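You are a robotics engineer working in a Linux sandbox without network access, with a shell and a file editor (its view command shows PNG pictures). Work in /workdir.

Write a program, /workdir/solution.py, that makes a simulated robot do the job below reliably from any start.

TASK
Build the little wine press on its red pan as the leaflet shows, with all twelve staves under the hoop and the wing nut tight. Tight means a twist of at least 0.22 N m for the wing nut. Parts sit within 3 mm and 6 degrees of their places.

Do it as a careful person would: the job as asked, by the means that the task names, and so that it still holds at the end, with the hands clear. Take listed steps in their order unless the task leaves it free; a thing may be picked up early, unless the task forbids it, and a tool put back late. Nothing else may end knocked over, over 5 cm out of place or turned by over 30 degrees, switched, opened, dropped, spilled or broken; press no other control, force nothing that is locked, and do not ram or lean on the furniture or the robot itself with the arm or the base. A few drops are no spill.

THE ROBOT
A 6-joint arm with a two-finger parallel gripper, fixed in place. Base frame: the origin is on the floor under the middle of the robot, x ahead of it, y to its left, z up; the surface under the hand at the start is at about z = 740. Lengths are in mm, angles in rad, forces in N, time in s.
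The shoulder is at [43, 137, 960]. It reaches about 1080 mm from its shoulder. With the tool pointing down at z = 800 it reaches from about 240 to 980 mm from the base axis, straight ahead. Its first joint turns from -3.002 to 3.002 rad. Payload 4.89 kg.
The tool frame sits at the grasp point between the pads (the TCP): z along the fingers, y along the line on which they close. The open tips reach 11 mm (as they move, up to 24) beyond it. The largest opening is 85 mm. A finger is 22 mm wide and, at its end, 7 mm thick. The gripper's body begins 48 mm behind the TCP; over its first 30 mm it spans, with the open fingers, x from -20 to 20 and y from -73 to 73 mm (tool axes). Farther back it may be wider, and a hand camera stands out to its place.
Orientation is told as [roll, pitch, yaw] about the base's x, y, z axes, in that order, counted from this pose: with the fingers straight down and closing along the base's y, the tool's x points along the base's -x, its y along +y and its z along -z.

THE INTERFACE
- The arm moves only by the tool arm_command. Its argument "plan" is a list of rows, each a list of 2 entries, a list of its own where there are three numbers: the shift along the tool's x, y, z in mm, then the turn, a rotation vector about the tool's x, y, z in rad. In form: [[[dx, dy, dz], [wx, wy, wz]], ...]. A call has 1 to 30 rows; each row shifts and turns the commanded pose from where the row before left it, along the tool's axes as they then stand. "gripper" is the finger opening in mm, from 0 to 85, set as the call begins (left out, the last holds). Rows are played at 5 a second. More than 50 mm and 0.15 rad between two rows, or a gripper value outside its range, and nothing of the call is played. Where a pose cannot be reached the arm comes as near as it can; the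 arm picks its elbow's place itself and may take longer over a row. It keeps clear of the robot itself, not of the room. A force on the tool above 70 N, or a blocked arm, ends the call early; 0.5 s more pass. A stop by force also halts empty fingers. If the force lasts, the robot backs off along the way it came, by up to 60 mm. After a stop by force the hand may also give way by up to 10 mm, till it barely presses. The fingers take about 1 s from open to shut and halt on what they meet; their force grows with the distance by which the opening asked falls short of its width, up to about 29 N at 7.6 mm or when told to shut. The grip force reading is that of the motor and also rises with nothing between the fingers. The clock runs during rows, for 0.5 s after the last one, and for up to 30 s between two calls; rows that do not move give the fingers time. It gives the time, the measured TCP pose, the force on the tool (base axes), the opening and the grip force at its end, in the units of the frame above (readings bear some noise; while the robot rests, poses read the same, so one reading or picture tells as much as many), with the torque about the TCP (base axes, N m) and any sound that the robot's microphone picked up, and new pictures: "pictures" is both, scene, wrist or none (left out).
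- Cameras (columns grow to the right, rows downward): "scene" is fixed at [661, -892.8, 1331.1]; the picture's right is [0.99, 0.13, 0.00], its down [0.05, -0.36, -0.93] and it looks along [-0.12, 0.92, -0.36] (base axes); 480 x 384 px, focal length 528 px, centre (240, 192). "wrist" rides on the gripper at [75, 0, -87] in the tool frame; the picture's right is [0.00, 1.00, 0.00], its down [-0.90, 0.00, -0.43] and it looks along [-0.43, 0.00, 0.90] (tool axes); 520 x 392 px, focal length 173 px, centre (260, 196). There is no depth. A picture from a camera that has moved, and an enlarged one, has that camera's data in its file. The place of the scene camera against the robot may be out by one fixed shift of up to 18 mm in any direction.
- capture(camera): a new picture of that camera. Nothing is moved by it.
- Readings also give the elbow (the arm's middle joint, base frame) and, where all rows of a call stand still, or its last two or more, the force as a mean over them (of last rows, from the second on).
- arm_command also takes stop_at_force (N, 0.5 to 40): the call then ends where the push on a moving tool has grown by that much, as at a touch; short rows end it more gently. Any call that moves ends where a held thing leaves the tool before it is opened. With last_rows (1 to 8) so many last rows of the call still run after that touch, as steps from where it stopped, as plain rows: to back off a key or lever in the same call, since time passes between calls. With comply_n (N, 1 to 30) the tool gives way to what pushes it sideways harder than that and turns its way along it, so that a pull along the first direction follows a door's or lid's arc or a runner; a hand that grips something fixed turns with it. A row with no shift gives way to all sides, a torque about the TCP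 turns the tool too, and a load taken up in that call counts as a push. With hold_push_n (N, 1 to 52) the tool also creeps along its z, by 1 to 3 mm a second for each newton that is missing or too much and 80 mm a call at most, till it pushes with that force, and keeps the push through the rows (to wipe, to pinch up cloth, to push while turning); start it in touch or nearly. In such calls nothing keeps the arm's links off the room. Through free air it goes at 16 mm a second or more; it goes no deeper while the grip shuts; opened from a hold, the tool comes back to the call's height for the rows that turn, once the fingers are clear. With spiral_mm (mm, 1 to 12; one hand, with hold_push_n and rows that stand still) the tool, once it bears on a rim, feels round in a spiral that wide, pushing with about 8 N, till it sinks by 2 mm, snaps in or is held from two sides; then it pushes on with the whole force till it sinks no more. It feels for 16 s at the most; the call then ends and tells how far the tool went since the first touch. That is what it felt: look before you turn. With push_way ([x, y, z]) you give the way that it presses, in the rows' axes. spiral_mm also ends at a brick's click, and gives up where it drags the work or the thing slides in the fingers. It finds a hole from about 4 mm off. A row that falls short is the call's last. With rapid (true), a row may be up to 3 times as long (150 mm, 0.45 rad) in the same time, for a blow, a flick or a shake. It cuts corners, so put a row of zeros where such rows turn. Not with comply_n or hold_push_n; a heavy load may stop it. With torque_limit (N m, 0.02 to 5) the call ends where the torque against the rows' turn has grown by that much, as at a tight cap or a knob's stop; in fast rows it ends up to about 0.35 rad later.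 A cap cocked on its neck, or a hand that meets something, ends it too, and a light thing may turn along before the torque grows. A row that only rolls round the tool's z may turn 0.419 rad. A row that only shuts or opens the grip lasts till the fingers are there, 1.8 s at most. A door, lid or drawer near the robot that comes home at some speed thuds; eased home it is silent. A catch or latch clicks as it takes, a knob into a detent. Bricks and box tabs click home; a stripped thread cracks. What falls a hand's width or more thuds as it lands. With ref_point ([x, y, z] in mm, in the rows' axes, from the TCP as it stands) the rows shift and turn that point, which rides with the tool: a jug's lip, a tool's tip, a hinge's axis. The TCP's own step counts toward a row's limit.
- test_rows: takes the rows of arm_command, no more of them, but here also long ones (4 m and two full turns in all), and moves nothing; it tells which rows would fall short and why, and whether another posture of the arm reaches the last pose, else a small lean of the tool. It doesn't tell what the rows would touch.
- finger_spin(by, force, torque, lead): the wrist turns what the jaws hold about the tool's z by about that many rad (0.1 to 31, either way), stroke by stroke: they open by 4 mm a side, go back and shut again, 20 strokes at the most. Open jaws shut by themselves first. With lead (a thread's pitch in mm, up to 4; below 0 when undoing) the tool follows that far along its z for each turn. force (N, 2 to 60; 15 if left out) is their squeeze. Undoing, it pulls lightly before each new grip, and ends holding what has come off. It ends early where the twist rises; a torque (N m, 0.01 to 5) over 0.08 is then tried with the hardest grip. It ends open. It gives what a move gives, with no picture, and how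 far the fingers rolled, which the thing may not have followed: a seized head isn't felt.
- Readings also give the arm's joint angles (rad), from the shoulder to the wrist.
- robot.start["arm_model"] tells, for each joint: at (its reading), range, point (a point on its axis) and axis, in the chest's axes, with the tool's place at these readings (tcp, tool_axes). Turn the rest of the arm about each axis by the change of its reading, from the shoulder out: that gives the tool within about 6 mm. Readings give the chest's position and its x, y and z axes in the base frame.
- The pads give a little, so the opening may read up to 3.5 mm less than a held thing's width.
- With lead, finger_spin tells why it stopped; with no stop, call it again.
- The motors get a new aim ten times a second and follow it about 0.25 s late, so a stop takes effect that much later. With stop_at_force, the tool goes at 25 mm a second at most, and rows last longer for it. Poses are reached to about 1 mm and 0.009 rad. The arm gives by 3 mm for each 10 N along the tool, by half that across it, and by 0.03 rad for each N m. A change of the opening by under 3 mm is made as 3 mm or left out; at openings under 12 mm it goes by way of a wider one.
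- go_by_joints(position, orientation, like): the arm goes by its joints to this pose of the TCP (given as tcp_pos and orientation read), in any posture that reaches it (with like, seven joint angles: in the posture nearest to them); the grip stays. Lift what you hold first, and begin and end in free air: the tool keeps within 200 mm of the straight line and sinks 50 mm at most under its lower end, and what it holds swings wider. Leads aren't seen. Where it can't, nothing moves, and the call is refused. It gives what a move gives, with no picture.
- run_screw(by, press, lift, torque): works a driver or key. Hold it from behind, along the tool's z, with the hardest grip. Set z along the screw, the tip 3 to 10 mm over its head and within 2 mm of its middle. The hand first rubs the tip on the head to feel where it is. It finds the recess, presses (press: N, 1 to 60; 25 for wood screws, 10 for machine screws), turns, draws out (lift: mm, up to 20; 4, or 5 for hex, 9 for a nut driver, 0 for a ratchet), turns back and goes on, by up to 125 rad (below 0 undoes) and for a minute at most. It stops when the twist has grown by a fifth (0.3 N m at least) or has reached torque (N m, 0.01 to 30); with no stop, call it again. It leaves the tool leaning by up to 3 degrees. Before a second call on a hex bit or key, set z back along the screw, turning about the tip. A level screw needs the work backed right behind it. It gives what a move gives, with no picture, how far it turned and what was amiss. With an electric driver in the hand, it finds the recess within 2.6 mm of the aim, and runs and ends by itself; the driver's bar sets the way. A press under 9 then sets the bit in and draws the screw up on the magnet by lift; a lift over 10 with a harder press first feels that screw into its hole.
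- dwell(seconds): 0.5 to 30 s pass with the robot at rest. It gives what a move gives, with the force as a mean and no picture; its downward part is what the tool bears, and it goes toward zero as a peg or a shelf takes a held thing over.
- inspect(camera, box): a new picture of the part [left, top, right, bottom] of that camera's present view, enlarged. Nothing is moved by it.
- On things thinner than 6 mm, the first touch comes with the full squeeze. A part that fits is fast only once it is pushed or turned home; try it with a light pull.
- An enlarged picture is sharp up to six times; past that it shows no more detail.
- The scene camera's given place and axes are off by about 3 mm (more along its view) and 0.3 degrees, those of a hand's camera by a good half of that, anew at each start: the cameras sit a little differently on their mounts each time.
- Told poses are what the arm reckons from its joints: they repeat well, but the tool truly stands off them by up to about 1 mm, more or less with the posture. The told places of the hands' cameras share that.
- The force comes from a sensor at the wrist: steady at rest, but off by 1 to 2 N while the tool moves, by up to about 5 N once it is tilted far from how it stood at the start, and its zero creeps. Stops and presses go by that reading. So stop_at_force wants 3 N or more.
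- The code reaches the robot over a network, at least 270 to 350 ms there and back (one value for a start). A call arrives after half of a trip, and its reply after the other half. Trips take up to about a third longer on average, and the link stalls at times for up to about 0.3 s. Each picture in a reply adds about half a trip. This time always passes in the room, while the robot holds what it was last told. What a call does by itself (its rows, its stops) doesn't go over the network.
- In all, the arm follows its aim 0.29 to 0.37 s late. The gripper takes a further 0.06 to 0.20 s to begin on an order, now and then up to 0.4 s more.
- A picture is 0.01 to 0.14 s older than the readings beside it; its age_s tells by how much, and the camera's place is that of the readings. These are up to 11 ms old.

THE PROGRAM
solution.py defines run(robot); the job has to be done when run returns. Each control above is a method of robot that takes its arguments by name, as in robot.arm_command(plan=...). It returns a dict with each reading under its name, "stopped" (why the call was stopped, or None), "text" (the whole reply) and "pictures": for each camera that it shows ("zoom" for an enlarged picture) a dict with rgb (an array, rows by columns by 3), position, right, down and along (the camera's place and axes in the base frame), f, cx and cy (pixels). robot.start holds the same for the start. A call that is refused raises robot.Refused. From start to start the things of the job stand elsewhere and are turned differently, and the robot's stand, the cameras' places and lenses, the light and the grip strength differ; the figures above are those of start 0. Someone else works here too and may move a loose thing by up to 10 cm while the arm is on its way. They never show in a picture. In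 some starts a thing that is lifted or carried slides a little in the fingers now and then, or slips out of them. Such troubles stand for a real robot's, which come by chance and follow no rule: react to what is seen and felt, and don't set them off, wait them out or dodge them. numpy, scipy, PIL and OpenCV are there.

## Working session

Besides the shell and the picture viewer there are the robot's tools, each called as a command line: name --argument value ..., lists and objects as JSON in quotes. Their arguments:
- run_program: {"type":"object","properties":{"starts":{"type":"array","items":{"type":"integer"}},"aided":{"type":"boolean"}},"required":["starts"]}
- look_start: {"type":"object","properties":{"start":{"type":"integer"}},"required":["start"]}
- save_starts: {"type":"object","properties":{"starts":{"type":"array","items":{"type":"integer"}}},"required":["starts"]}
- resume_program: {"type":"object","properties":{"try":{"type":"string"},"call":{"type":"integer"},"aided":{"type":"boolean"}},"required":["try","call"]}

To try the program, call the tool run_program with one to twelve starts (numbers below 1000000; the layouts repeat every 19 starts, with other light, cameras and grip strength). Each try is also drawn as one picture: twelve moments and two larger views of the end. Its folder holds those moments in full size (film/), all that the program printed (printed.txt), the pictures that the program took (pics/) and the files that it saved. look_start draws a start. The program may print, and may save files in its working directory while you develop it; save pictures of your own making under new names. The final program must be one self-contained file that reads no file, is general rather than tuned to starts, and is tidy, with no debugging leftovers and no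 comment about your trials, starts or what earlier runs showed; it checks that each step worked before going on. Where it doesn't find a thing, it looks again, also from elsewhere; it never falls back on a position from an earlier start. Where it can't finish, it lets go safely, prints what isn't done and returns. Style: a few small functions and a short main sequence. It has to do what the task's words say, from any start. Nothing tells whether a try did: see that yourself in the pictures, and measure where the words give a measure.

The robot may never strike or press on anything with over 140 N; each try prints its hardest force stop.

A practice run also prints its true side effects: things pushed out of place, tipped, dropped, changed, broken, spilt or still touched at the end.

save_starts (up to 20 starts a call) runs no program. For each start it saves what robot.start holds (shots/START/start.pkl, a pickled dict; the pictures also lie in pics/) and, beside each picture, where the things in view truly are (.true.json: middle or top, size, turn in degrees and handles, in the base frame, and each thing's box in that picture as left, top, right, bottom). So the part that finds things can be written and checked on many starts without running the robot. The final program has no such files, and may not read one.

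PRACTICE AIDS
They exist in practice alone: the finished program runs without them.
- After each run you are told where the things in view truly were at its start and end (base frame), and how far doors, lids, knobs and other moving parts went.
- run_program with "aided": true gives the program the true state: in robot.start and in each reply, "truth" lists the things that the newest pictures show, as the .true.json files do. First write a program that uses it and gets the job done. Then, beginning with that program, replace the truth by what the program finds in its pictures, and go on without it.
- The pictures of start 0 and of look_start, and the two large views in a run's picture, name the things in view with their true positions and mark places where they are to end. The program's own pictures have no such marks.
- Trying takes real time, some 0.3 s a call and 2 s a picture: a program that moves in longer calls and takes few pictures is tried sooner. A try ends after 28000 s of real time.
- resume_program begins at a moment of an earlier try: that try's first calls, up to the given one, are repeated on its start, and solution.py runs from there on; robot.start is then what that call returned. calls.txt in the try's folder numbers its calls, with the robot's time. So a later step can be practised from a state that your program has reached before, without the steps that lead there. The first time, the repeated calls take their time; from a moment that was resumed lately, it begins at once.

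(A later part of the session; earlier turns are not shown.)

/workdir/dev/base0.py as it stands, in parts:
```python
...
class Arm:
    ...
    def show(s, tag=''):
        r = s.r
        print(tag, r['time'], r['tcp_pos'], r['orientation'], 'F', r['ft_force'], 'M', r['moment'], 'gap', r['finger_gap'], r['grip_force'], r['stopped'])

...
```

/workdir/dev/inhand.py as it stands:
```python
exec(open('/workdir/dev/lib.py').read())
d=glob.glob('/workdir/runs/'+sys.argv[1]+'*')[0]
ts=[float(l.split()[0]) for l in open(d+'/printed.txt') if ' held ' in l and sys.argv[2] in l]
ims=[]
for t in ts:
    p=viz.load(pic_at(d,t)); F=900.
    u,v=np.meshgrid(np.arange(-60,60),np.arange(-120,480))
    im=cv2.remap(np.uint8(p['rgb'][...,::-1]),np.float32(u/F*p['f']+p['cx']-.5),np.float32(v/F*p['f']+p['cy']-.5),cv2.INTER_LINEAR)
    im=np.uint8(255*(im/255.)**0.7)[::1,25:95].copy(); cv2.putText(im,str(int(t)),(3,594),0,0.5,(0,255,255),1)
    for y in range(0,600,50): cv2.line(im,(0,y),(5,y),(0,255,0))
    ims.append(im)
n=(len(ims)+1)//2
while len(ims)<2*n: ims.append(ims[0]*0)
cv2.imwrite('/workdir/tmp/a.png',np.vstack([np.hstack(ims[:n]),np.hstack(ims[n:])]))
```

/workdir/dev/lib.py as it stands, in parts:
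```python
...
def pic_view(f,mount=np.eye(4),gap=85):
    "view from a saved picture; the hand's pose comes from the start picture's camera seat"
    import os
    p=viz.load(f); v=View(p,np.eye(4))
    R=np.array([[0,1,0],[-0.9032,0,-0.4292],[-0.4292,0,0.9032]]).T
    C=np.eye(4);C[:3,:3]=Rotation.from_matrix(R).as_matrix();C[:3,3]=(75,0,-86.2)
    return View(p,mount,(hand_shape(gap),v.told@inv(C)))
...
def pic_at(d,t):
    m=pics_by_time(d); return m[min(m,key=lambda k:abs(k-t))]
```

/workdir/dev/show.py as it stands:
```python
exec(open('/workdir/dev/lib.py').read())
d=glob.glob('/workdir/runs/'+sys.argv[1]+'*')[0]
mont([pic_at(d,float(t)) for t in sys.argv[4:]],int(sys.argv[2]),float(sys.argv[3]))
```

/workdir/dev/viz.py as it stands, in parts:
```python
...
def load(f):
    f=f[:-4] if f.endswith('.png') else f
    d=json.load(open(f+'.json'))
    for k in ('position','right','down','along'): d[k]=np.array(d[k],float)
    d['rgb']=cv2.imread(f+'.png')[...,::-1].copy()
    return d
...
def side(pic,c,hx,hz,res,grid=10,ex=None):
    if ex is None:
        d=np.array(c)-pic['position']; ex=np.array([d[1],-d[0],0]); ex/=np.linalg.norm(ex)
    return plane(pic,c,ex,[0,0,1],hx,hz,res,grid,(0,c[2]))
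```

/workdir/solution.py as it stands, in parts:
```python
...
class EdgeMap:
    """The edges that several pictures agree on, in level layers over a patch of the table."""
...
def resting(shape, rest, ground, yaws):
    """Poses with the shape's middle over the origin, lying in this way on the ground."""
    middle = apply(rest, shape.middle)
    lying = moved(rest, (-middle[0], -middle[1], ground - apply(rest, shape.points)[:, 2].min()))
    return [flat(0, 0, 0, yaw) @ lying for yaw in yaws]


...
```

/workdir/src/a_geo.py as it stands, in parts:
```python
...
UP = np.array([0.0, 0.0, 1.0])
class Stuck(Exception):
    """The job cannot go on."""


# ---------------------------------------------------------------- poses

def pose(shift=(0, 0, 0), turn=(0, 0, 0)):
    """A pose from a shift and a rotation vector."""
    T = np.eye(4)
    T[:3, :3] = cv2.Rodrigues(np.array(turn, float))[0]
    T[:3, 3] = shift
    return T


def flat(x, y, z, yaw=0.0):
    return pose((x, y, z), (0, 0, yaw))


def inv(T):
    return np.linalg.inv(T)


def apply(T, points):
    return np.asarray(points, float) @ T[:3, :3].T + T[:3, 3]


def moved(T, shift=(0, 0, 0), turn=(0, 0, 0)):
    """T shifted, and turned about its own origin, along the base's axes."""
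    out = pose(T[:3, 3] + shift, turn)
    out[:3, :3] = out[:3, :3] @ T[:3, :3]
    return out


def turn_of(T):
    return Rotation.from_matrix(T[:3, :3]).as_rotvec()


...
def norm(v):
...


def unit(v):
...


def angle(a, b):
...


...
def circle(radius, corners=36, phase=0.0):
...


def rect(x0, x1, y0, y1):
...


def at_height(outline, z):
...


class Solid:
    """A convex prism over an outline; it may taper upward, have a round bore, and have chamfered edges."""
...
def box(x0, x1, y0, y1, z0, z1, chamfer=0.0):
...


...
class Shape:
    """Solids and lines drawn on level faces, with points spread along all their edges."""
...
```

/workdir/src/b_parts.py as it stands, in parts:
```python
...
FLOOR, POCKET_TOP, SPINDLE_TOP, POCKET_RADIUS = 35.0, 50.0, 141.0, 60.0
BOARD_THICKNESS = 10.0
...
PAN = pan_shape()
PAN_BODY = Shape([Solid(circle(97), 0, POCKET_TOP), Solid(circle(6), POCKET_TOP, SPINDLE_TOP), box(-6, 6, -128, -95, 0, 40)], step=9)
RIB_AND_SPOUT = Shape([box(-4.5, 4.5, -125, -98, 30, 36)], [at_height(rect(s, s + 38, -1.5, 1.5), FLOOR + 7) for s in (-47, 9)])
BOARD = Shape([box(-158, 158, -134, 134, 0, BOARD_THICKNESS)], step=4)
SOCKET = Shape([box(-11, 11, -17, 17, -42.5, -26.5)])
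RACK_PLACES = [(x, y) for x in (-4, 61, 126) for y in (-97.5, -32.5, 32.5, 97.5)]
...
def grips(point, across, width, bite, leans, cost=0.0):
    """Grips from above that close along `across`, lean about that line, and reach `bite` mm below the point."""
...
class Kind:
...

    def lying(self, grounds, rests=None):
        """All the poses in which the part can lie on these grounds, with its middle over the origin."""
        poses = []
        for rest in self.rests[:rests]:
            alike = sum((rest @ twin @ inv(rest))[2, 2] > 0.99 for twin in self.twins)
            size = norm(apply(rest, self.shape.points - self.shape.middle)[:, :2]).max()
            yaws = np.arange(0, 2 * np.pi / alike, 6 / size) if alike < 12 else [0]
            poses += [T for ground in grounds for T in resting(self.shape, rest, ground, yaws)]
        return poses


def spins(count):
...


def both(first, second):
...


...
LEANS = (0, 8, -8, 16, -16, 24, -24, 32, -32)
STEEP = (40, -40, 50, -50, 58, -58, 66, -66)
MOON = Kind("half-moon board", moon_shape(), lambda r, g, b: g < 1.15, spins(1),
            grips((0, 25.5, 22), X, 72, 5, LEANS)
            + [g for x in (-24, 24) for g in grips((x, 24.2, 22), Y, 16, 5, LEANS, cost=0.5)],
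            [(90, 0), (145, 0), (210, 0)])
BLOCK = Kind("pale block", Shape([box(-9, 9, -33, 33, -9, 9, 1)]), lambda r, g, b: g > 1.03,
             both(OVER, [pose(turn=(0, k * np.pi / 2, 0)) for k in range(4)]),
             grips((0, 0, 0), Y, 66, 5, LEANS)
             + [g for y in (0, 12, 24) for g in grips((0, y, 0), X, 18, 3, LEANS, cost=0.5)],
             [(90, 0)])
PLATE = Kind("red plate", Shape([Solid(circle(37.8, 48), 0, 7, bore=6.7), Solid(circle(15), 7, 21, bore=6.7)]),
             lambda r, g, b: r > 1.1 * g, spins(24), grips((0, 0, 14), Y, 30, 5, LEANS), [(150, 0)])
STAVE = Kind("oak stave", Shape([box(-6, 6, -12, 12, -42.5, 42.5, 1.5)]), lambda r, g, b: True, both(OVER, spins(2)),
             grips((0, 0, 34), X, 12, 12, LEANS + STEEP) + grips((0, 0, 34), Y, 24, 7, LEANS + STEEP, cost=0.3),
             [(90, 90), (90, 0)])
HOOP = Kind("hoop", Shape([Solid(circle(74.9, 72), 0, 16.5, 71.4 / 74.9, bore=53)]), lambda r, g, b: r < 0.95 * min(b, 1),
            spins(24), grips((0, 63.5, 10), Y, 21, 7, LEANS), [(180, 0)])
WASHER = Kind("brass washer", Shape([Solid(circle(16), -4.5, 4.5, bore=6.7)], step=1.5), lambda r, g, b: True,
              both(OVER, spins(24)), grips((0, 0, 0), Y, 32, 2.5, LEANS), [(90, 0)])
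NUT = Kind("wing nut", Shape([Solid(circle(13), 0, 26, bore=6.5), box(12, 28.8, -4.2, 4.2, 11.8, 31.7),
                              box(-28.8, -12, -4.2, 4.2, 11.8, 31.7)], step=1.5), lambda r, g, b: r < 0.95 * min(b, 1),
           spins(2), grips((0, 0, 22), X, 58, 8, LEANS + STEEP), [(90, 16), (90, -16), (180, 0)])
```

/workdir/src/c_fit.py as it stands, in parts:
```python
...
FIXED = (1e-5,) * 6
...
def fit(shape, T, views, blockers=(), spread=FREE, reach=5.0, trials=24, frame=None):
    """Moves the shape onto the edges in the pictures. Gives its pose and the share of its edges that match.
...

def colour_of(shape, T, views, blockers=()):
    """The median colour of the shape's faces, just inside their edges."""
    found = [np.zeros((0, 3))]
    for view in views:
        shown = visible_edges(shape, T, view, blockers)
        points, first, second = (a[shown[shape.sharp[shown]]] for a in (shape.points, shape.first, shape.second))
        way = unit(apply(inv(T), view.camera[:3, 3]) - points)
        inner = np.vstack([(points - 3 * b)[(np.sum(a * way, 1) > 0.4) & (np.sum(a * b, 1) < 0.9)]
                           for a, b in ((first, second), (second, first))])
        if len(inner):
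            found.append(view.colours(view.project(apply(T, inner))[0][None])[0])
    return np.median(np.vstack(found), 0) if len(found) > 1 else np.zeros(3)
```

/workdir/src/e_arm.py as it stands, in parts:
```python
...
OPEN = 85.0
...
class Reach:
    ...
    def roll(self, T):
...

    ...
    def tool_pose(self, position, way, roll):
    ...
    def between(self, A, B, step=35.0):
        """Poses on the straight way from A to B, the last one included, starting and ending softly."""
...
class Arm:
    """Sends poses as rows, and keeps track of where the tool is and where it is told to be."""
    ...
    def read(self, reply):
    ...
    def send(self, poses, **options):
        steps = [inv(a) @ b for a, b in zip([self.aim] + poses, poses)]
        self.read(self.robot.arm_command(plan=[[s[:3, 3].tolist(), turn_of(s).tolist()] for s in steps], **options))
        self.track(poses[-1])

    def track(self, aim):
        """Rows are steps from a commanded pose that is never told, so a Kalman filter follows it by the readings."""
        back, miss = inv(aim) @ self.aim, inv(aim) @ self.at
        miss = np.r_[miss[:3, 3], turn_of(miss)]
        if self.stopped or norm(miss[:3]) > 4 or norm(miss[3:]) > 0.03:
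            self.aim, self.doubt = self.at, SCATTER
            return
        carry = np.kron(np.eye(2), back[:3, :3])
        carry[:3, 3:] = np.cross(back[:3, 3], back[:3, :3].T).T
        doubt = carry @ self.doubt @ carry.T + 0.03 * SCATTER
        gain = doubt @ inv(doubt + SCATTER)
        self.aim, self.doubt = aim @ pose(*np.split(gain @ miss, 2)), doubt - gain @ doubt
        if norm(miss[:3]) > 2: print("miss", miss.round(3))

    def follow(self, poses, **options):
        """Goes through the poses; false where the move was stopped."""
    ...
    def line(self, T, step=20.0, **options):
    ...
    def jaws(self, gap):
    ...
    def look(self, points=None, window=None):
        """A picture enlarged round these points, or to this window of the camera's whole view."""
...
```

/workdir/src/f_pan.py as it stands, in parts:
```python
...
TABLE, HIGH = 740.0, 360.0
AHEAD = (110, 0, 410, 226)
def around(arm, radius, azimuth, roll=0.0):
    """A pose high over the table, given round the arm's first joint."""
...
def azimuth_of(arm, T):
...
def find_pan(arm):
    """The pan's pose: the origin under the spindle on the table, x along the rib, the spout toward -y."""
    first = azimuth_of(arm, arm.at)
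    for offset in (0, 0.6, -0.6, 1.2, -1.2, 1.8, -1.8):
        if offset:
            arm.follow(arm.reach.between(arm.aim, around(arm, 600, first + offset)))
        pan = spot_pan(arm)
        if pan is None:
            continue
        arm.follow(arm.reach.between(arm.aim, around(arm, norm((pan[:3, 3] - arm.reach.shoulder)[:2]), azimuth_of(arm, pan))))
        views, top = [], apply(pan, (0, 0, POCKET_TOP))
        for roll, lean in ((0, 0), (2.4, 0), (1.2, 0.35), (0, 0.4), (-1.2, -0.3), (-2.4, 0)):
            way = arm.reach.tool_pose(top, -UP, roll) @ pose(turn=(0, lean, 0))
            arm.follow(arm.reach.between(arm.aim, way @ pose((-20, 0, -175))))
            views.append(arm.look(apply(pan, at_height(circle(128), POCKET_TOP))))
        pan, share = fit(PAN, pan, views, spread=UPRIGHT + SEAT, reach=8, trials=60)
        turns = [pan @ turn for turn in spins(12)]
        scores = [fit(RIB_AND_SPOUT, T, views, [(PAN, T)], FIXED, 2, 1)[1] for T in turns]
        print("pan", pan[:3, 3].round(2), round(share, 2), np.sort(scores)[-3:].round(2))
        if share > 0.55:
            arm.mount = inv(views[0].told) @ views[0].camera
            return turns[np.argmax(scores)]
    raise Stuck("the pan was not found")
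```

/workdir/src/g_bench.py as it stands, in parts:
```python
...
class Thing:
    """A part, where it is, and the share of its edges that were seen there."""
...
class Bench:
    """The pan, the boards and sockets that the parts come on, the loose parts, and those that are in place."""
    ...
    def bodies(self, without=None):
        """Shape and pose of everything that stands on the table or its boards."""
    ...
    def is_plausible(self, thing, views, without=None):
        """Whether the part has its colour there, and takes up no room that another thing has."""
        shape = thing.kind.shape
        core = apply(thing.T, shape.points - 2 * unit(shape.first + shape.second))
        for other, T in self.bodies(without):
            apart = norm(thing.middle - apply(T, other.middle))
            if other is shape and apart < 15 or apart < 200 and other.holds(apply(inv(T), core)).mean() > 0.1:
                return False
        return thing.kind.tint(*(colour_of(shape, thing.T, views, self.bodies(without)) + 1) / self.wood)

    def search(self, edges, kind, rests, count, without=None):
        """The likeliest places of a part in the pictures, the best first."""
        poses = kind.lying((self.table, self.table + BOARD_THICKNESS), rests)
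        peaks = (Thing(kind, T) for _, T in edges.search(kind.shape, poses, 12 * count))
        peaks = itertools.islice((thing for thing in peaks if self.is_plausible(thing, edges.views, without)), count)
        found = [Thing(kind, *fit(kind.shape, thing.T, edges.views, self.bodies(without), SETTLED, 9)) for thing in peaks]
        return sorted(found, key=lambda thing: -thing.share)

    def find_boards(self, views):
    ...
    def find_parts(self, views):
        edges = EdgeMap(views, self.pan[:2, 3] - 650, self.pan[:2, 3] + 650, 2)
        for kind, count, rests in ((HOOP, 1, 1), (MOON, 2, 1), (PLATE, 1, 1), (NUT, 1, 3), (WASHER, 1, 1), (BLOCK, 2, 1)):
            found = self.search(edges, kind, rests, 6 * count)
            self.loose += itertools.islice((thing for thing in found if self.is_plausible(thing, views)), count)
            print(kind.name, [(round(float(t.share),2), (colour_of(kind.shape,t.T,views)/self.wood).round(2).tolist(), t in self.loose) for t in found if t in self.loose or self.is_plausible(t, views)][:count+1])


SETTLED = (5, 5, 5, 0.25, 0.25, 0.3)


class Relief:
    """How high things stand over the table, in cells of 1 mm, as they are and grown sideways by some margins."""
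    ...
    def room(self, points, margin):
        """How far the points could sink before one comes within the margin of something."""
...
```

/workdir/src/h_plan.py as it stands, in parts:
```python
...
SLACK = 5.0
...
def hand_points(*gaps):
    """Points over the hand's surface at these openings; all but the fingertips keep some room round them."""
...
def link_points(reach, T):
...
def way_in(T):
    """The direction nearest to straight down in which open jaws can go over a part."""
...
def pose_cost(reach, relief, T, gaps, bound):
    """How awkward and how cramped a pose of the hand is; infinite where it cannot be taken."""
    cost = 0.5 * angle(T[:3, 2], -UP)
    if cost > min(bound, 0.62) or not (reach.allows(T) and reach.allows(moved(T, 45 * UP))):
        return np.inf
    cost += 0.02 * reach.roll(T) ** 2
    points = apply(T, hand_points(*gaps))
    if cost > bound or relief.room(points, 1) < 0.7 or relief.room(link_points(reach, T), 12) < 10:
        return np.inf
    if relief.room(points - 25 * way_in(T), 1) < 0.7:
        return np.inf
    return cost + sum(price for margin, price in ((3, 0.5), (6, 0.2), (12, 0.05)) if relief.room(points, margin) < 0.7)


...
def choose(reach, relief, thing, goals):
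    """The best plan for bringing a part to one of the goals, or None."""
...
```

View /workdir/tmp/a.png

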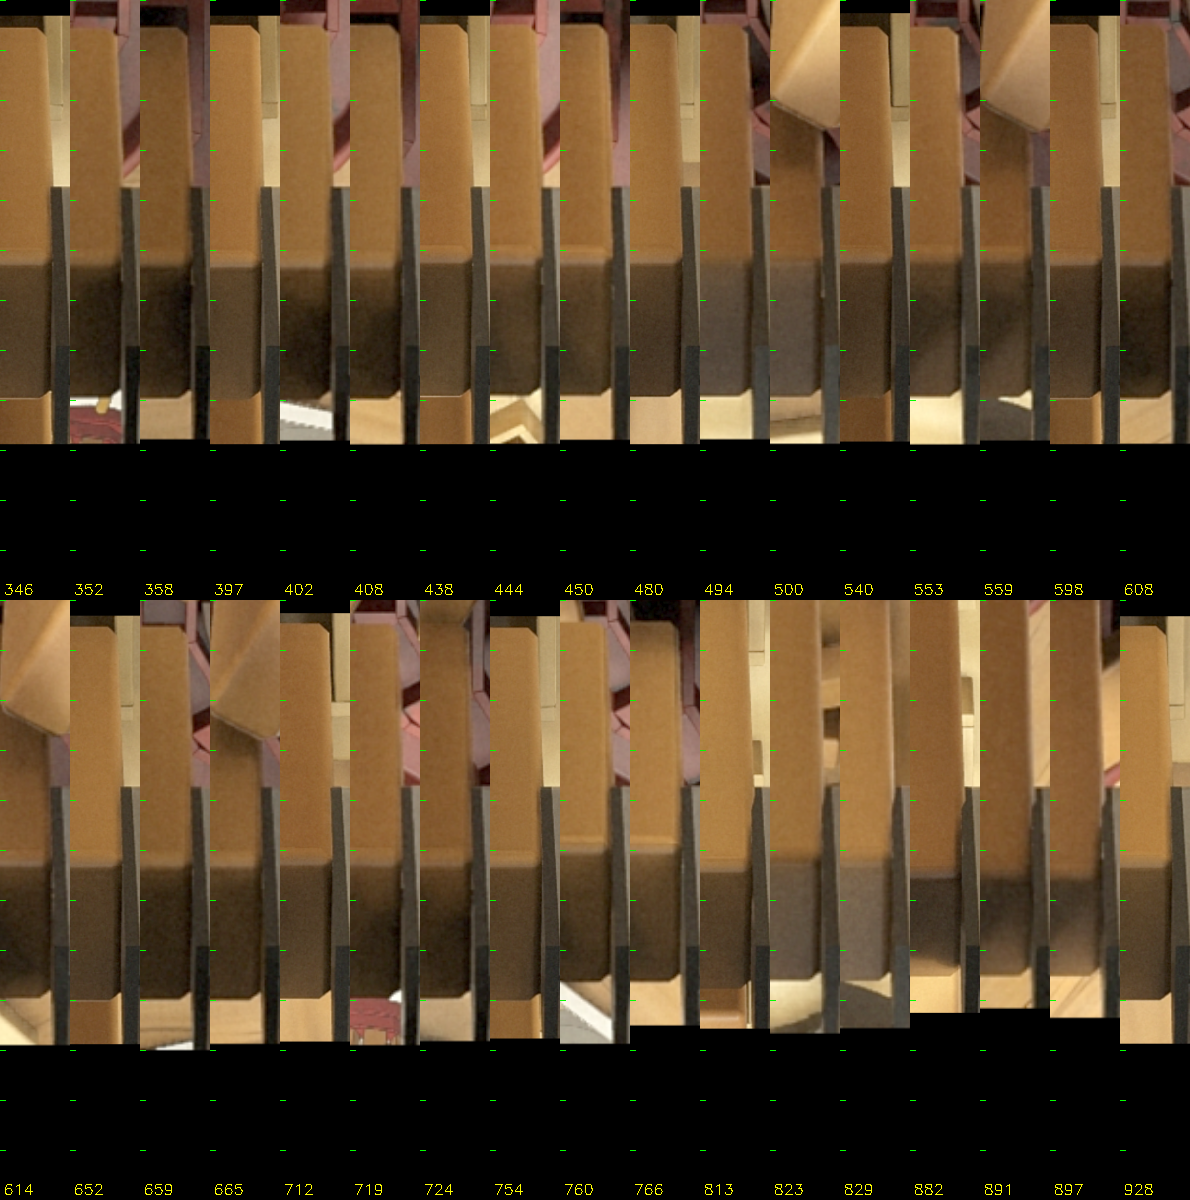

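```bash
cd /workdir
cat > tmp/t.py <<'E'
exec(open('/workdir/dev/lib.py').read()); exec(open('/workdir/dev/dims.py').read())
d='runs/014_start57'; pan,mount=pickle.load(open(d+'/pan.pkl','rb'))
L=[l.split() for l in open(d+'/printed.txt')]
ts=[float(l[0]) for l in L if len(l)>4 and l[1]=='held' and l[4].startswith('12')]
g=STAVE.grips[0].tool
for t in ts[:27]:
    v=pic_view(pic_at(d,t),mount,12); at=v.blockers[0][1]; T0=at@inv(g)
    out=[]
    for sp in ((0.3,0.3,3,0.005,0.005,0.005),(0.5,0.3,3,0.005,0.01,0.005),(2,0.3,3,0.03,0.1,0.02)):
        T,sh=fit(STAVE.shape,T0,[v],(),sp,4,frame=at)
        H=inv(at)@T; H0=inv(g)
        out.append((round(float(sh),2),(apply(H,(0,0,-42.5))-apply(H0,(0,0,-42.5))).round(1).tolist(),round(float(np.degrees(turn_of(H@g)[1])),1)))
    print(int(t),*out)
E
python3 tmp/t.py; grep " grip 12" runs/014_start57/printed.txt | head -9
```

```text
346 (0.7, [-0.4, -0.1, -0.2], -0.1) (0.73, [-0.8, -0.1, 0.1], -0.3) (0.76, [-1.4, -0.3, 1.3], -0.0)
352 (0.66, [-0.3, -0.1, -0.2], -0.1) (0.68, [-0.7, -0.1, 0.1], -0.3) (0.73, [1.3, -0.0, 1.0], 1.8)
358 (0.72, [-0.3, -0.0, -0.6], -0.1) (0.73, [-0.6, -0.0, -0.1], -0.3) (0.76, [-1.2, -0.1, 1.1], 0.1)
397 (0.73, [-0.2, 0.3, -0.2], -0.1) (0.74, [-0.3, 0.3, -0.0], -0.1) (0.77, [-0.7, 0.4, 1.0], 0.4)
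402 (0.68, [-0.1, 0.0, -0.4], -0.0) (0.68, [-0.2, 0.0, -0.4], -0.0) (0.69, [-0.5, 0.0, 0.8], 0.6)
408 (0.74, [-0.1, 0.2, -0.3], -0.0) (0.74, [-0.2, 0.2, -0.2], -0.0) (0.75, [2.4, 0.5, 0.5], 2.5)
438 (0.74, [-0.1, -0.0, 0.3], -0.0) (0.75, [-0.3, -0.0, 0.4], -0.1) (0.77, [-0.6, -0.1, 1.2], 0.3)
444 (0.74, [-0.1, -0.3, 0.2], -0.0) (0.74, [-0.3, -0.3, 0.4], -0.1) (0.78, [-0.7, -0.5, 1.4], 0.3)
450 (0.76, [-0.2, 0.0, 0.3], -0.1) (0.76, [-0.3, 0.0, 0.4], -0.1) (0.77, [-0.6, 0.0, 1.4], 0.3)
480 (0.71, [-0.2, -0.1, 0.2], -0.0) (0.71, [-0.3, -0.1, 0.4], -0.1) (0.75, [-0.7, -0.3, 1.6], 0.5)
494 (0.76, [-0.1, -0.0, -0.0], -0.0) (0.76, [-0.1, -0.0, 0.1], -0.0) (0.76, [1.8, 0.1, 0.8], 2.1)
500 (0.58, [-0.0, -0.1, 0.0], -0.0) (0.58, [-0.1, -0.1, 0.1], 0.0) (0.64, [-5.6, -1.0, -0.7], -2.6)
540 (0.74, [-0.3, 0.1, 0.1], -0.1) (0.75, [-0.6, 0.1, 0.3], -0.3) (0.78, [-1.1, 0.1, 1.3], -0.0)
553 (0.77, [-0.3, 0.1, 0.1], -0.1) (0.77, [-0.6, 0.1, 0.3], -0.3) (0.78, [1.0, 0.2, 1.2], 1.6)
559 (0.56, [-0.0, -0.0, 0.2], -0.0) (0.56, [-0.1, -0.1, 0.3], -0.0) (0.65, [-7.6, -1.2, 1.8], -4.3)
598 (0.74, [-0.1, 0.1, -0.1], -0.0) (0.75, [-0.2, 0.1, -0.0], -0.1) (0.76, [-0.5, 0.1, 0.9], 0.4)
608 (0.7, [-0.1, -0.1, -0.2], -0.0) (0.7, [-0.2, -0.1, -0.0], -0.0) (0.72, [-0.6, -0.1, 1.1], 0.6)
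614 (0.57, [-0.1, -0.1, -0.1], -0.0) (0.57, [-0.2, -0.1, 0.0], -0.0) (0.68, [-7.6, -1.2, 1.9], -4.2)
652 (0.73, [-0.3, -0.1, -0.5], -0.1) (0.73, [-0.5, -0.1, -0.3], -0.2) (0.76, [-1.1, -0.3, 1.1], 0.4)
659 (0.72, [-0.2, -0.0, -0.4], -0.1) (0.73, [-0.5, -0.1, -0.2], -0.2) (0.76, [-1.0, -0.1, 1.0], 0.3)
665 (0.59, [-0.1, 0.0, -0.4], -0.0) (0.6, [-0.2, 0.0, -0.3], -0.0) (0.63, [-0.5, 0.0, 0.6], 0.4)
712 (0.78, [-0.0, 0.2, -0.1], 0.0) (0.78, [-0.1, 0.2, 0.1], 0.0) (0.81, [-0.2, 0.2, 1.0], 0.7)
719 (0.69, [-0.1, 0.2, 0.0], -0.0) (0.69, [-0.2, 0.2, 0.2], -0.0) (0.74, [-0.5, 0.3, 1.3], 0.7)
724 (0.76, [-0.1, 0.1, -0.2], -0.0) (0.76, [-0.2, 0.1, -0.0], -0.0) (0.77, [-0.4, 0.2, 1.0], 0.6)
754 (0.71, [-0.3, 0.1, -0.4], -0.1) (0.72, [-0.7, 0.1, -0.2], -0.3) (0.75, [-1.3, 0.2, 1.0], 0.1)
760 (0.67, [-0.2, 0.0, 2.7], -0.1) (0.69, [-0.5, 0.0, 2.9], -0.2) (0.71, [-1.0, -0.0, 3.3], -0.3)
766 (0.74, [-0.3, 0.2, 2.7], -0.1) (0.76, [-0.5, 0.2, 2.9], -0.2) (0.77, [-0.8, 0.2, 3.4], -0.1)
 344 grip 12.1 30.7 [0.2, 0.4, 0.0] [0.3, -0.1, -0.2, 0.3, -0.0, 0.2]
 395 grip 12.1 31.1 [0.4, 0.3, -0.3] [0.2, -0.6, -0.0, 0.3, -0.1, -0.0]
 436 grip 12.1 30.5 [-0.3, -0.2, 0.3] [-0.0, 0.1, 0.0, 0.3, -0.1, 0.1]
 478 grip 12.1 31.2 [-0.5, 0.1, -0.1] [-0.1, 0.3, -0.1, -0.1, -0.1, -0.3]
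 539 grip 12.1 30.6 [0.0, -0.1, -0.2] [-0.5, -0.1, -0.1, 0.2, 0.4, 0.2]
 596 grip 12.1 30.9 [0.3, -0.4, -0.6] [-0.2, -0.1, -0.0, 0.1, -0.2, -0.1]
 650 grip 12.1 30.8 [-0.2, -0.1, -0.7] [-0.0, -0.6, 0.3, -0.0, -0.1, 0.1]
 710 grip 12.1 30.7 [0.1, -0.2, -0.3] [-0.6, -0.3, 0.1, 0.3, -0.3, 0.2]
 753 grip 12.1 30.9 [-0.5, -0.1, -0.4] [0.1, -0.4, -0.4, -0.2, -0.0, -0.2]
```

```bash
cd /workdir; python3 - <<'E'
p='src/a_geo.py'; s=open(p).read()
s=s.replace('''    """The job cannot go on."""
''','''    """The job cannot go on."""


class Mishap(Exception):
    """A part is not where it was thought to be, so the step begins anew."""
''')
s+='''

def spread_round(middle, radius):
    return middle + radius * np.vstack([np.eye(3), -np.eye(3)])
'''
open(p,'w').write(s)

p='src/b_parts.py'; s=open(p).read()
s=s.replace('''PAN_BODY = Shape([Solid(circle(97), 0, POCKET_TOP), Solid(circle(6), POCKET_TOP, SPINDLE_TOP), box(-6, 6, -128, -95, 0, 40)], step=9)''',
'''PAN_BODY = Shape([Solid(circle(97), 0, FLOOR), Solid(circle(97), FLOOR, POCKET_TOP, bore=90), box(-6, 6, -128, -95, 0, 40),
                  Solid(circle(71), FLOOR, POCKET_TOP, bore=51), Solid(circle(6), FLOOR, SPINDLE_TOP)], step=9)''')
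s=s.replace('''SOCKET = Shape([box(-11, 11, -17, 17, -42.5, -26.5)])''','''SOCKET = Shape([box(-11, 11, -17, 17, -42.5, -26.5)], [at_height(rect(-7, 7, -13, 13), -26.5)])''')
s=s.replace('''    def lying(self, grounds, rests=None):
        """All the poses in which the part can lie on these grounds, with its middle over the origin."""
        poses = []
        for rest in self.rests[:rests]:
''','''    def lying(self, grounds, rests):
        """All the poses in which the part can lie in these ways on these grounds, with its middle over the origin."""
        poses = []
        for rest in rests:
''')
s=s.replace('''grips((0, 0, 22), X, 58, 8, LEANS + STEEP)''','''grips((0, 0, 22), X, 58, 8, LEANS + STEEP)
           + [g for y in (0.28, -0.28) for g in grips((0, 0, 22), (0.96, y, 0), 57, 8, LEANS + STEEP, cost=0.3)]''')
open(p,'w').write(s)

p='src/c_fit.py'; s=open(p).read()
s=s.replace('''def colour_of(''','''def share_of(shape, T, views, blockers=()):
    """The share of the shape's edges that the pictures show at this pose."""
    return fit(shape, T, views, blockers, FIXED, 1.5, 1)[1]


def colour_of(''')
s=s.replace("LEVEL = ","SETTLED = (5, 5, 5, 0.25, 0.25, 0.3)\nLEVEL = ")
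open(p,'w').write(s)

p='src/e_arm.py'; s=open(p).read()
s=s.replace('''        self.track(poses[-1])
''','''        self.track(poses[-1])
        if self.stopped and "left the tool" in self.stopped:
            raise Mishap("the part slipped out of the fingers")
''')
s=s.replace('''        if norm(miss[:3]) > 2: print("miss", miss.round(3))\n''','')
open(p,'w').write(s)

p='src/f_pan.py'; s=open(p).read()
s=s.replace("fit(RIB_AND_SPOUT, T, views, [(PAN, T)], FIXED, 2, 1)[1]","share_of(RIB_AND_SPOUT, T, views, [(PAN, T)])")
open(p,'w').write(s)

p='src/g_bench.py'; s=open(p).read()
s=s.replace('''SETTLED = (5, 5, 5, 0.25, 0.25, 0.3)


''','')
s=s.replace('''    def search(self, edges, kind, rests, count, without=None):
        """The likeliest places of a part in the pictures, the best first."""
        poses = kind.lying((self.table, self.table + BOARD_THICKNESS), rests)
''','''    def search(self, edges, kind, rests, count, without=None, grounds=(0, BOARD_THICKNESS)):
        """The likeliest places of a part in the pictures, the best first."""
        poses = kind.lying(self.table + np.array(grounds), rests)
''')
s=s.replace("self.search(edges, kind, rests, 6 * count)","self.search(edges, kind, kind.rests[:rests], 6 * count)")
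s=s.replace(".mean() > 0.1:",".mean() > 0.22:")
s+='''
    def free_spot(self, near):
        """A place on a board that is well clear of everything, and rather near to this point."""
        free = np.abs(self.maps[0] - self.maps[0].min() - BOARD_THICKNESS) < 1
        x, y = np.meshgrid(*(np.arange(1600) + self.low[k] - near[k] for k in (0, 1)))
        score = np.minimum(cv2.distanceTransform(np.uint8(free), cv2.DIST_L2, 5), 85) - 0.02 * np.hypot(x, y)
        cell = np.unravel_index(np.argmax(score), score.shape)
        return np.r_[self.low + cell[::-1], self.maps[0][cell]]
'''
open(p,'w').write(s)

p='src/h_plan.py'; s=open(p).read()
s=s.replace('''    cost += 0.02 * reach.roll(T) ** 2
''','''    cost += 0.02 * reach.roll(T) ** 2 + max(0.0, -T[:2, 2] @ unit((T[:3, 3] - reach.shoulder)[:2]) - 0.4)
''')
open(p,'w').write(s)
E
cat > src/i_work.py <<'E'


# ---------------------------------------------------------------- handling parts

def say(arm, *items):
    print("%4.0f" % arm.reply["time"], *(np.round(i, 2).tolist() if isinstance(i, (float, np.ndarray, np.floating)) else i for i in items))


def offset(A, B):
    """How far B is from A, in mm and degrees along A's axes."""
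    D = inv(A) @ B
    return np.r_[D[:3, 3], np.degrees(turn_of(D))].round(1).tolist()


SLID = (0.3, 0.3, 3, 0.005, 0.005, 0.005)
SWUNG = (4, 0.3, 4, 0.03, 0.15, 0.02)
NEARLY = (1.5, 1.5, 0.5, 1e-4, 1e-4, 0.01)
SEATED = (2, 2, 0.5, 0.01, 0.01, 0.1)
TILTS = [pose(turn=turn) for turn in ((0.25, 0, 0), (-0.25, 0, 0), (0, 0.25, 0), (0, -0.25, 0))]


class Worker:
    """Finds, takes and sets down parts."""

    def __init__(self, arm, bench):
        self.arm, self.bench = arm, bench
        self.load = self.held = self.width = None

    def travel(self, goal, **options):
        """Goes up, over everything on the way, and down to the goal."""
        arm, relief = self.arm, Relief(self.bench, self.load)
        body = hand_points(round(arm.gap), round(options.get("gripper", arm.gap)))
        if self.load:
            body = np.vstack([body, apply(self.held, self.load.kind.shape.points)])
        path = [arm.aim] + arm.reach.between(arm.aim, goal)
        needs = []
        for T in path:
            points = np.vstack([apply(T, body), link_points(arm.reach, T)])
            needs.append(T[2, 3] - min(0, relief.room(points, 25) - 20, points[:, 2].min() - self.bench.table - 65))
        needs = ndimage.maximum_filter1d(needs, 3)
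        heights = np.minimum(np.maximum.accumulate(needs), np.maximum.accumulate(needs[::-1])[::-1])
        path = [arm.reach.tool_pose(np.r_[T[:2, 3], z], T[:3, 2], arm.reach.roll(T)) for T, z in zip(path, heights)]
        if not arm.follow(path + [goal], **options):
            raise Mishap(arm.stopped)

    def look_at(self, middle, radius, side, roll=0.0):
        """A picture of what lies round a point, with the TCP set off from it by `side` (tool axes)."""
        arm = self.arm
        T = arm.reach.tool_pose(middle - side[2] * UP, -UP, roll)
        self.travel(arm.reach.tool_pose(middle + T[:3, :3] @ side, T[:3, 2], roll), gripper=OPEN)
        return arm.look(spread_round(middle, radius))

    def examine(self, thing, roll, views=()):
        """Looks at a part from aside and brings its pose up to date. Gives the picture, or None if it is not there."""
        shape, blockers = thing.kind.shape, self.bench.bodies(thing)
        view = self.look_at(thing.middle, shape.radius + 15, (-70, 70, -150), roll)
        T, share = fit(shape, thing.T, [view, *views], blockers, SETTLED if views else (5, 5, 1, 0.03, 0.03, 0.3), 6, 60)
        say(self.arm, "seen", thing.kind.name, share, offset(thing.T, T))
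        if share_of(shape, T, [view], blockers) < 0.5:
            return None
        thing.T = T
        return view

    def find_again(self, thing):
        """Looks for a part round where it last was. Gives a close picture of it."""
        bench, kind = self.bench, thing.kind
        bench.loose.remove(thing)
        middle = np.r_[thing.middle[:2], bench.table]
        views = [self.look_at(middle, 230, (x - 75, y, -280)) for x, y in ((110, -80), (110, 80), (0, 110), (0, -110))]
        bench.loose.append(thing)
        edges = EdgeMap(views, middle[:2] - 240, middle[:2] + 240, 2)
        for rests, grounds in ((kind.rests, (0, 10)), (kind.rests + both(TILTS, kind.rests), (0, 10, 20, 35, 50))):
            found = bench.search(edges, kind, rests, 12, thing, grounds)
            say(self.arm, "candidates", [(round(float(t.share), 2), t.middle.round().tolist()) for t in found[:4]])
            for guess in found[:2]:
                thing.T = guess.T
                view = guess.share > 0.4 and self.examine(thing, 0.0, views)
                if view:
                    return view
        raise Stuck(f"the {kind.name} was not found again")

    def spare_places(self, thing):
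        """Where a part can be set aside, upright."""
        bench = self.bench
        if thing.kind is STAVE:
            others = [other.middle for other in bench.loose if other is not thing]
            return [T for T in bench.sockets if all(norm(T[:3, 3] - middle) > 20 for middle in others)]
        x, y, z = Relief(bench, thing).free_spot(self.arm.reach.shoulder)
        return [moved(T, (x, y, 0)) for T in resting(thing.kind.shape, np.eye(4), z, np.radians(range(0, 360, 30)))]

    def pick(self, thing, goal):
        """Takes the part so that it can go to the goal, or else to a spare place. Gives where, and whether it is the goal."""
        arm, bench, shape = self.arm, self.bench, thing.kind.shape
        plan = choose(arm.reach, Relief(bench, thing), thing, [goal])
        view = self.examine(thing, arm.reach.roll(plan.tool) if plan else 0.0) or self.find_again(thing)
        relief = Relief(bench, thing)
        direct = choose(arm.reach, relief, thing, [goal])
        plan = direct or choose(arm.reach, relief, thing, self.spare_places(thing))
        if not plan:
            raise Stuck(f"the fingers find no room round the {thing.kind.name}")
        say(arm, "plan", bool(direct), plan.cost, "width", plan.grip.width, "tilts", [round(np.degrees(angle(T[:3, 2], -UP))) for T in (plan.tool, plan.goal @ plan.grip.tool)])
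        self.travel(moved(plan.tool, -45 * way_in(plan.tool)), gripper=min(OPEN, plan.grip.width + 2 * SLACK))
        close = arm.look(thing.points)
        T = fit(shape, plan.start, [view, close], bench.bodies(thing), SETTLED, 3)[0]
        share = share_of(shape, T, [close], bench.bodies(thing))
        say(arm, "last", share, offset(plan.start, T))
        if share < 0.5:
            raise Mishap("the part is no longer there")
        thing.T = T
        self.grasp(thing, plan.grip)
        return plan.goal, bool(direct)

    def grasp(self, thing, grip):
        arm, tool = self.arm, thing.T @ grip.tool
        arm.line(moved(tool, -30 * way_in(tool)))
        arm.line(tool, 8, stop_at_force=8)
        if norm((arm.at - tool)[:3, 3]) > 3:
            say(arm, "touched", offset(tool, arm.at))
            raise Mishap("the fingers met something")
        arm.jaws(0)
        self.load, self.width = thing, grip.width
        self.held = pose((inv(arm.at) @ tool)[:3, 3] * [1, 0, 1]) @ inv(grip.tool)
        say(arm, "grip", arm.gap, offset(tool, arm.at))
        if not self.holds():
            raise Mishap("the fingers closed on the wrong width")
        arm.line(moved(tool, 25 * UP), 10)

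    def holds(self):
        return self.load is not None and -4 < self.arm.gap - self.width < 2.5

    def line_up(self, goal):
        """The tool's pose that brings the held part to the goal, by what one picture shows of both."""
        arm, bench, shape = self.arm, self.bench, self.load.kind.shape
        guide, T = min([(PAN, bench.pan)] + [(SOCKET, T) for T in bench.sockets], key=lambda g: norm((g[1] - goal)[:2, 3]))
        near = norm((T - goal)[:2, 3]) < 65
        view = arm.look(np.vstack([apply(arm.at @ self.held, shape.points), *[apply(T, guide.points)] * int(near)]))
        fits = [fit(shape, arm.at @ self.held, [view], bench.bodies(self.load), spread, reach, 60, arm.at)
                for spread, reach in ((SLID, 5), (SWUNG, 9))]
        part, share = fits[int(fits[1][1] > fits[0][1] + 0.15)]
        say(arm, "held", [round(float(f[1]), 2) for f in fits], "gap", arm.gap, offset(np.eye(4), inv(arm.at) @ part @ inv(self.held)), arm.reply["ft_force"])
        if share < 0.4 or not self.holds():
            raise Mishap("the part does not sit in the fingers as it should")
        self.held = inv(arm.at) @ part
        if near:
            seen, share = fit(guide, T, [view], [(t.kind.shape, t.T) for t in bench.built] + [(shape, part)], NEARLY, 2.5)
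            say(arm, "guide", share, offset(T, seen))
            goal = seen @ inv(T) @ goal
        return goal @ inv(self.held)

    def lower(self, goal):
        """Lowers the held part till it bears at the goal."""
        arm, shape = self.arm, self.load.kind.shape
        on_pan = norm((goal - self.bench.pan)[:2, 3]) < 65
        height = self.bench.table + (SPINDLE_TOP + 8 if on_pan else 45) - apply(goal, shape.points)[:, 2].min()
        for _ in range(3):
            self.travel(moved(goal @ inv(self.held), height * UP))
            tool = self.line_up(goal)
            arm.line(moved(tool, height * UP))
            arm.line(moved(tool, -5 * UP), 5, stop_at_force=6)
            say(arm, "down", (arm.at - tool)[:3, 3], arm.reply["ft_force"], bool(arm.stopped))
            if (arm.at - tool)[2, 3] > 3:
                arm.send([arm.aim] * 10, hold_push_n=8, spiral_mm=3, push_way=(-arm.aim[2, :3]).tolist())
                arm.aim = arm.at
                say(arm, "spiral", (arm.at - tool)[:3, 3], arm.reply["ft_force"], arm.stopped)
            if (arm.at - tool)[2, 3] < 3:
                return
        raise Mishap("the part does not go into its place")

    def let_go(self):
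        arm = self.arm
        if self.load:
            self.load.T, self.load = arm.at @ self.held, None
        arm.jaws(max(arm.gap, self.width) + SLACK + 1.5)
        arm.line(moved(arm.aim, -45 * way_in(arm.aim)), 10)

    def is_placed(self, thing, goal):
        """Whether a picture shows the part at the goal."""
        shape, view = thing.kind.shape, self.arm.look(thing.points)
        thing.T, share = fit(shape, moved(goal, (*(thing.T - goal)[:2, 3], 0)), [view], self.bench.bodies(thing), SEATED, 3)
        miss = inv(goal) @ thing.T
        say(self.arm, "lies", share, offset(goal, thing.T))
        return share > 0.55 and norm(miss[:3, 3]) < 2.5 and (norm(turn_of(miss)) < 0.08 or len(thing.kind.twins) > 12)

    def recover(self):
        """After a mishap: frees the hand, setting aside what it still holds."""
        arm, thing = self.arm, self.load
        if thing:
            arm.send([arm.aim] * 3)
        if self.holds():
            relief, gaps = Relief(self.bench, thing), (self.width, self.width + SLACK)
            places = both(self.spare_places(thing), thing.kind.twins)
            self.lower(min(places, key=lambda T: pose_cost(arm.reach, relief, T @ inv(self.held), gaps, 9.0)))
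        if thing:
            self.let_go()

    def install(self, kind, place):
        """Brings a part of this kind to its place on the pan."""
        bench = self.bench
        thing = min((t for t in bench.loose if t.kind is kind), key=lambda t: norm(t.middle - bench.pan[:3, 3]))
        for _ in range(8):
            try:
                self.recover()
                goal, final = self.pick(thing, bench.pan @ place)
                self.lower(goal)
                self.let_go()
                if final and self.is_placed(thing, goal):
                    bench.loose.remove(thing)
                    return bench.built.append(thing)
            except Mishap as mishap:
                print(f"{kind.name}: {mishap}; trying again")
        raise Stuck(f"the {kind.name} could not be put in its place")


def survey(arm, pan):
    """Pictures of the table on both sides of the pan."""
    radius, azimuth, views = norm((pan[:3, 3] - arm.reach.shoulder)[:2]), azimuth_of(arm, pan), []
    arm.line(moved(arm.aim, (TABLE + HIGH - arm.aim[2, 3]) * UP), 40)
    for k in range(-4, 5):
        arm.follow(arm.reach.between(arm.aim, around(arm, radius + (60, 220)[k % 2], azimuth + 0.2 * k)))
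        views.append(arm.look(window=AHEAD))
    return views


STEPS = ([(MOON, flat(0, 0, FLOOR, yaw)) for yaw in (0, np.pi)]
         + [(BLOCK, flat(x, 0, FLOOR + 36.8)) for x in (-26.5, 26.5)]
         + [(PLATE, flat(0, 0, FLOOR + 45.8))]
         + [(STAVE, turn @ flat(POCKET_RADIUS, 0, FLOOR + 42.5)) for turn in spins(12)]
         + [(HOOP, flat(0, 0, 106.5)), (WASHER, flat(0, 0, 106.3))])
E
cat > dev/x_state.py <<'E'

import pickle
KINDS = {k.name: k for k in (MOON, BLOCK, PLATE, STAVE, HOOP, WASHER, NUT)}
def save_state(arm, bench):
    pickle.dump((bench.pan, arm.mount, bench.boards, bench.sockets, bench.wood, [(t.kind.name,t.T) for t in bench.loose], [(t.kind.name,t.T) for t in bench.built]), open('state%d.pkl'%len(bench.built),'wb'))
def load_state(robot, data):
    st = pickle.loads(data)
    robot.start["arm_model"] = st[7]; 
    if "wrist" not in robot.start.get("pictures", {}):
        robot.start["pictures"] = robot.capture(camera="wrist")["pictures"]
    for k, v in st[8].items(): robot.start.setdefault(k, v)
    arm = Arm(robot); arm.mount = st[1]
    bench = Bench.__new__(Bench); bench.pan, bench.table, bench.boards, bench.sockets, bench.wood = st[0], st[0][2,3], st[2], st[3], st[4]
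    bench.loose, bench.built = ([Thing(KINDS[n], T) for n, T in l] for l in st[5:7])
    return arm, bench, Worker(arm, bench)
E
cat > dev/mkres.py <<'E'
"usage: mkres.py RUN stateN script.py -> solution.py with the state embedded"
import sys,glob,pickle,subprocess
d=glob.glob('/workdir/runs/'+sys.argv[1]+'*')[0]; n=int(d.split('start')[-1].split('_')[0])
st=pickle.load(open(f'{d}/state{sys.argv[2]}.pkl','rb')); s0=pickle.load(open(f'/workdir/shots/{n%19}/start.pkl','rb'))
open('/workdir/tmp/state.py','w').write('\nSTATE = %r\n'%pickle.dumps(tuple(st)+(s0['arm_model'],{'chest position':s0['chest position']})))
subprocess.run(['/workdir/dev/build.sh','dev/x_state.py','tmp/state.py',sys.argv[3]])
E
cat > dev/x_a.py <<'E'

def run(robot):
    arm = Arm(robot)
    pan = find_pan(arm)
    views = survey(arm, pan)
    bench = Bench(pan, views); bench.find_boards(views); bench.find_parts(views)
    w = Worker(arm, bench)
    for kind, place in STEPS:
        save_state(arm, bench)
        w.install(kind, place)
    save_state(arm, bench)
E
cat > dev/x_r.py <<'E'

def run(robot):
    arm, bench, w = load_state(robot, STATE)
    thing = [t for t in bench.loose if t.kind is STAVE][0]
    thing.T = pose(arm.at[:3,3])
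    w.find_again(thing)
    say(arm, thing.T)
    g = w.spare_places(thing)
    plan = choose(arm.reach, Relief(bench, thing), thing, g)
    say(arm, plan and plan.cost)
    import unittest.mock
    goal, final = w.pick(thing, pose((3000,0,0)))
    w.lower(goal); w.let_go(); w.is_placed(thing, goal)
E
python3 dev/mkres.py 014 16 dev/x_r.py; python3 -c "
import pickle
for n in range(0,19,3):
    s=pickle.load(open(f'/workdir/shots/{n}/start.pkl','rb')); print(s['chest position'], s['arm_model']['point'][0])"
```

```text
1169 solution.py
[-0.0, 0.2, 960.0] [60.0, 0.0, 0.0]
[-0.0, -0.0, 959.9] [60.0, 0.0, 0.0]
[0.0, -0.3, 959.9] [60.0, 0.0, 0.0]
[0.1, 0.2, 960.1] [60.0, 0.0, 0.0]
[-0.2, 0.1, 959.9] [60.0, 0.0, 0.0]
[-0.2, -0.0, 960.1] [60.0, 0.0, 0.0]
[-0.1, -0.0, 960.1] [60.0, 0.0, 0.0]
```

resume_program --try "014_start57" --call 409

```text
start 57: the program crashed; ended at 953 s after 13 calls; force stops 0; side effects: none; picture: runs/015_start57/film.png
truly, at the start (base frame, mm): press pan middle [513.0, 454.0, 810.0], turned 129.0 degrees; oak stave middle [276.0, 797.0, 792.0], turned -49.0 degrees; oak stave middle [319.0, 748.0, 792.0], turned -49.0 degrees; oak stave middle [362.0, 699.0, 792.0], turned -49.0 degrees; oak stave middle [404.0, 650.0, 792.0], turned -49.0 degrees; oak stave middle [227.0, 754.0, 792.0], turned -49.0 degrees; oak stave middle [270.0, 705.0, 792.0], turned -49.0 degrees; oak stave middle [313.0, 656.0, 792.0], turned -49.0 degrees; oak stave middle [356.0, 607.0, 792.0], turned -49.0 degrees; oak stave middle [178.0, 711.0, 792.0], turned -49.0 degrees; oak stave middle [221.0, 662.0, 792.0], turned -49.0 degrees; oak stave middle [264.0, 613.0, 792.0], turned -49.0 degrees; oak stave middle [307.0, 564.0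, 792.0], turned -49.0 degrees; half-moon board middle [545.0, 165.0, 766.0], turned -41.0 degrees; pale block middle [202.0, 599.0, 759.0], turned -171.0 degrees; half-moon board middle [679.0, 32.0, 766.0], turned 125.0 degrees
truly, at the end (base frame, mm): press pan middle [513.0, 454.0, 810.0], turned 129.0 degrees; oak stave middle [355.0, 800.0, 752.0], turned -30.0 degrees; oak stave middle [523.0, 501.0, 817.0], turned 159.0 degrees; oak stave middle [515.0, 523.0, 800.0], turned 65.0 degrees; oak stave middle [554.0, 430.0, 820.0], turned -55.0 degrees; oak stave middle [510.0, 386.0, 817.0], turned -170.0 degrees; oak stave middle [480.0, 389.0, 817.0], turned 159.0 degrees; oak stave middle [455.0, 407.0, 817.0], turned 129.0 degrees; oak stave middle [442.0, 435.0, 817.0], turned -81.0 degrees; oak stave middle [445.0, 466.0, 817.0], turned -111.0 degrees; oak stave middle [463.0, 491.0, 817.0], turned -141.0 degrees; half-moon board middle [480.0, 427.0, 791.0], turned 129.0 degrees; pale block middle [484.0, 465.0, 812.0], turned -51.0 degrees; pressure plate middle [502.0, 445.0, 831.0], turned -74.0 degrees; iron hoop middle [666.0, 289.0, 758.0], turned -41.0 degrees; trivet base middle [536.0, 984.0, 751.0], turned -45.0 degrees
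 945 candidates [(0.8, [354.0, 799.0, 750.0]), (0.6, [513.0, 673.0, 755.0]), (0.56, [490.0, 886.0, 753.0]), (0.55, [417.0, 834.0, 731.0])]
 950 seen oak stave 0.79 [0.0, -0.0, -0.1, -0.0, -0.0, -0.8]
 950 [[0.05, 0.88, 0.48, 353.96], [0.14, -0.48, 0.86, 799.33], [0.99, 0.02, -0.15, 750.16], [0.0, 0.0, 0.0, 1.0]]
 950 None
 952 seen oak stave 0.77 [-0.7, 0.2, -0.1, -0.3, -0.0, -0.4]
Traceback (most recent call last):
  File "solution.py", line 1168, in run
    goal, final = w.pick(thing, pose((3000,0,0)))
                  ~~~~~~^^^^^^^^^^^^^^^^^^^^^^^^^
  File "solution.py", line 1011, in pick
    raise Stuck(f"the fingers find no room round the {thing.kind.name}")
<run_path>.Stuck: the fingers find no room round the oak stave
```

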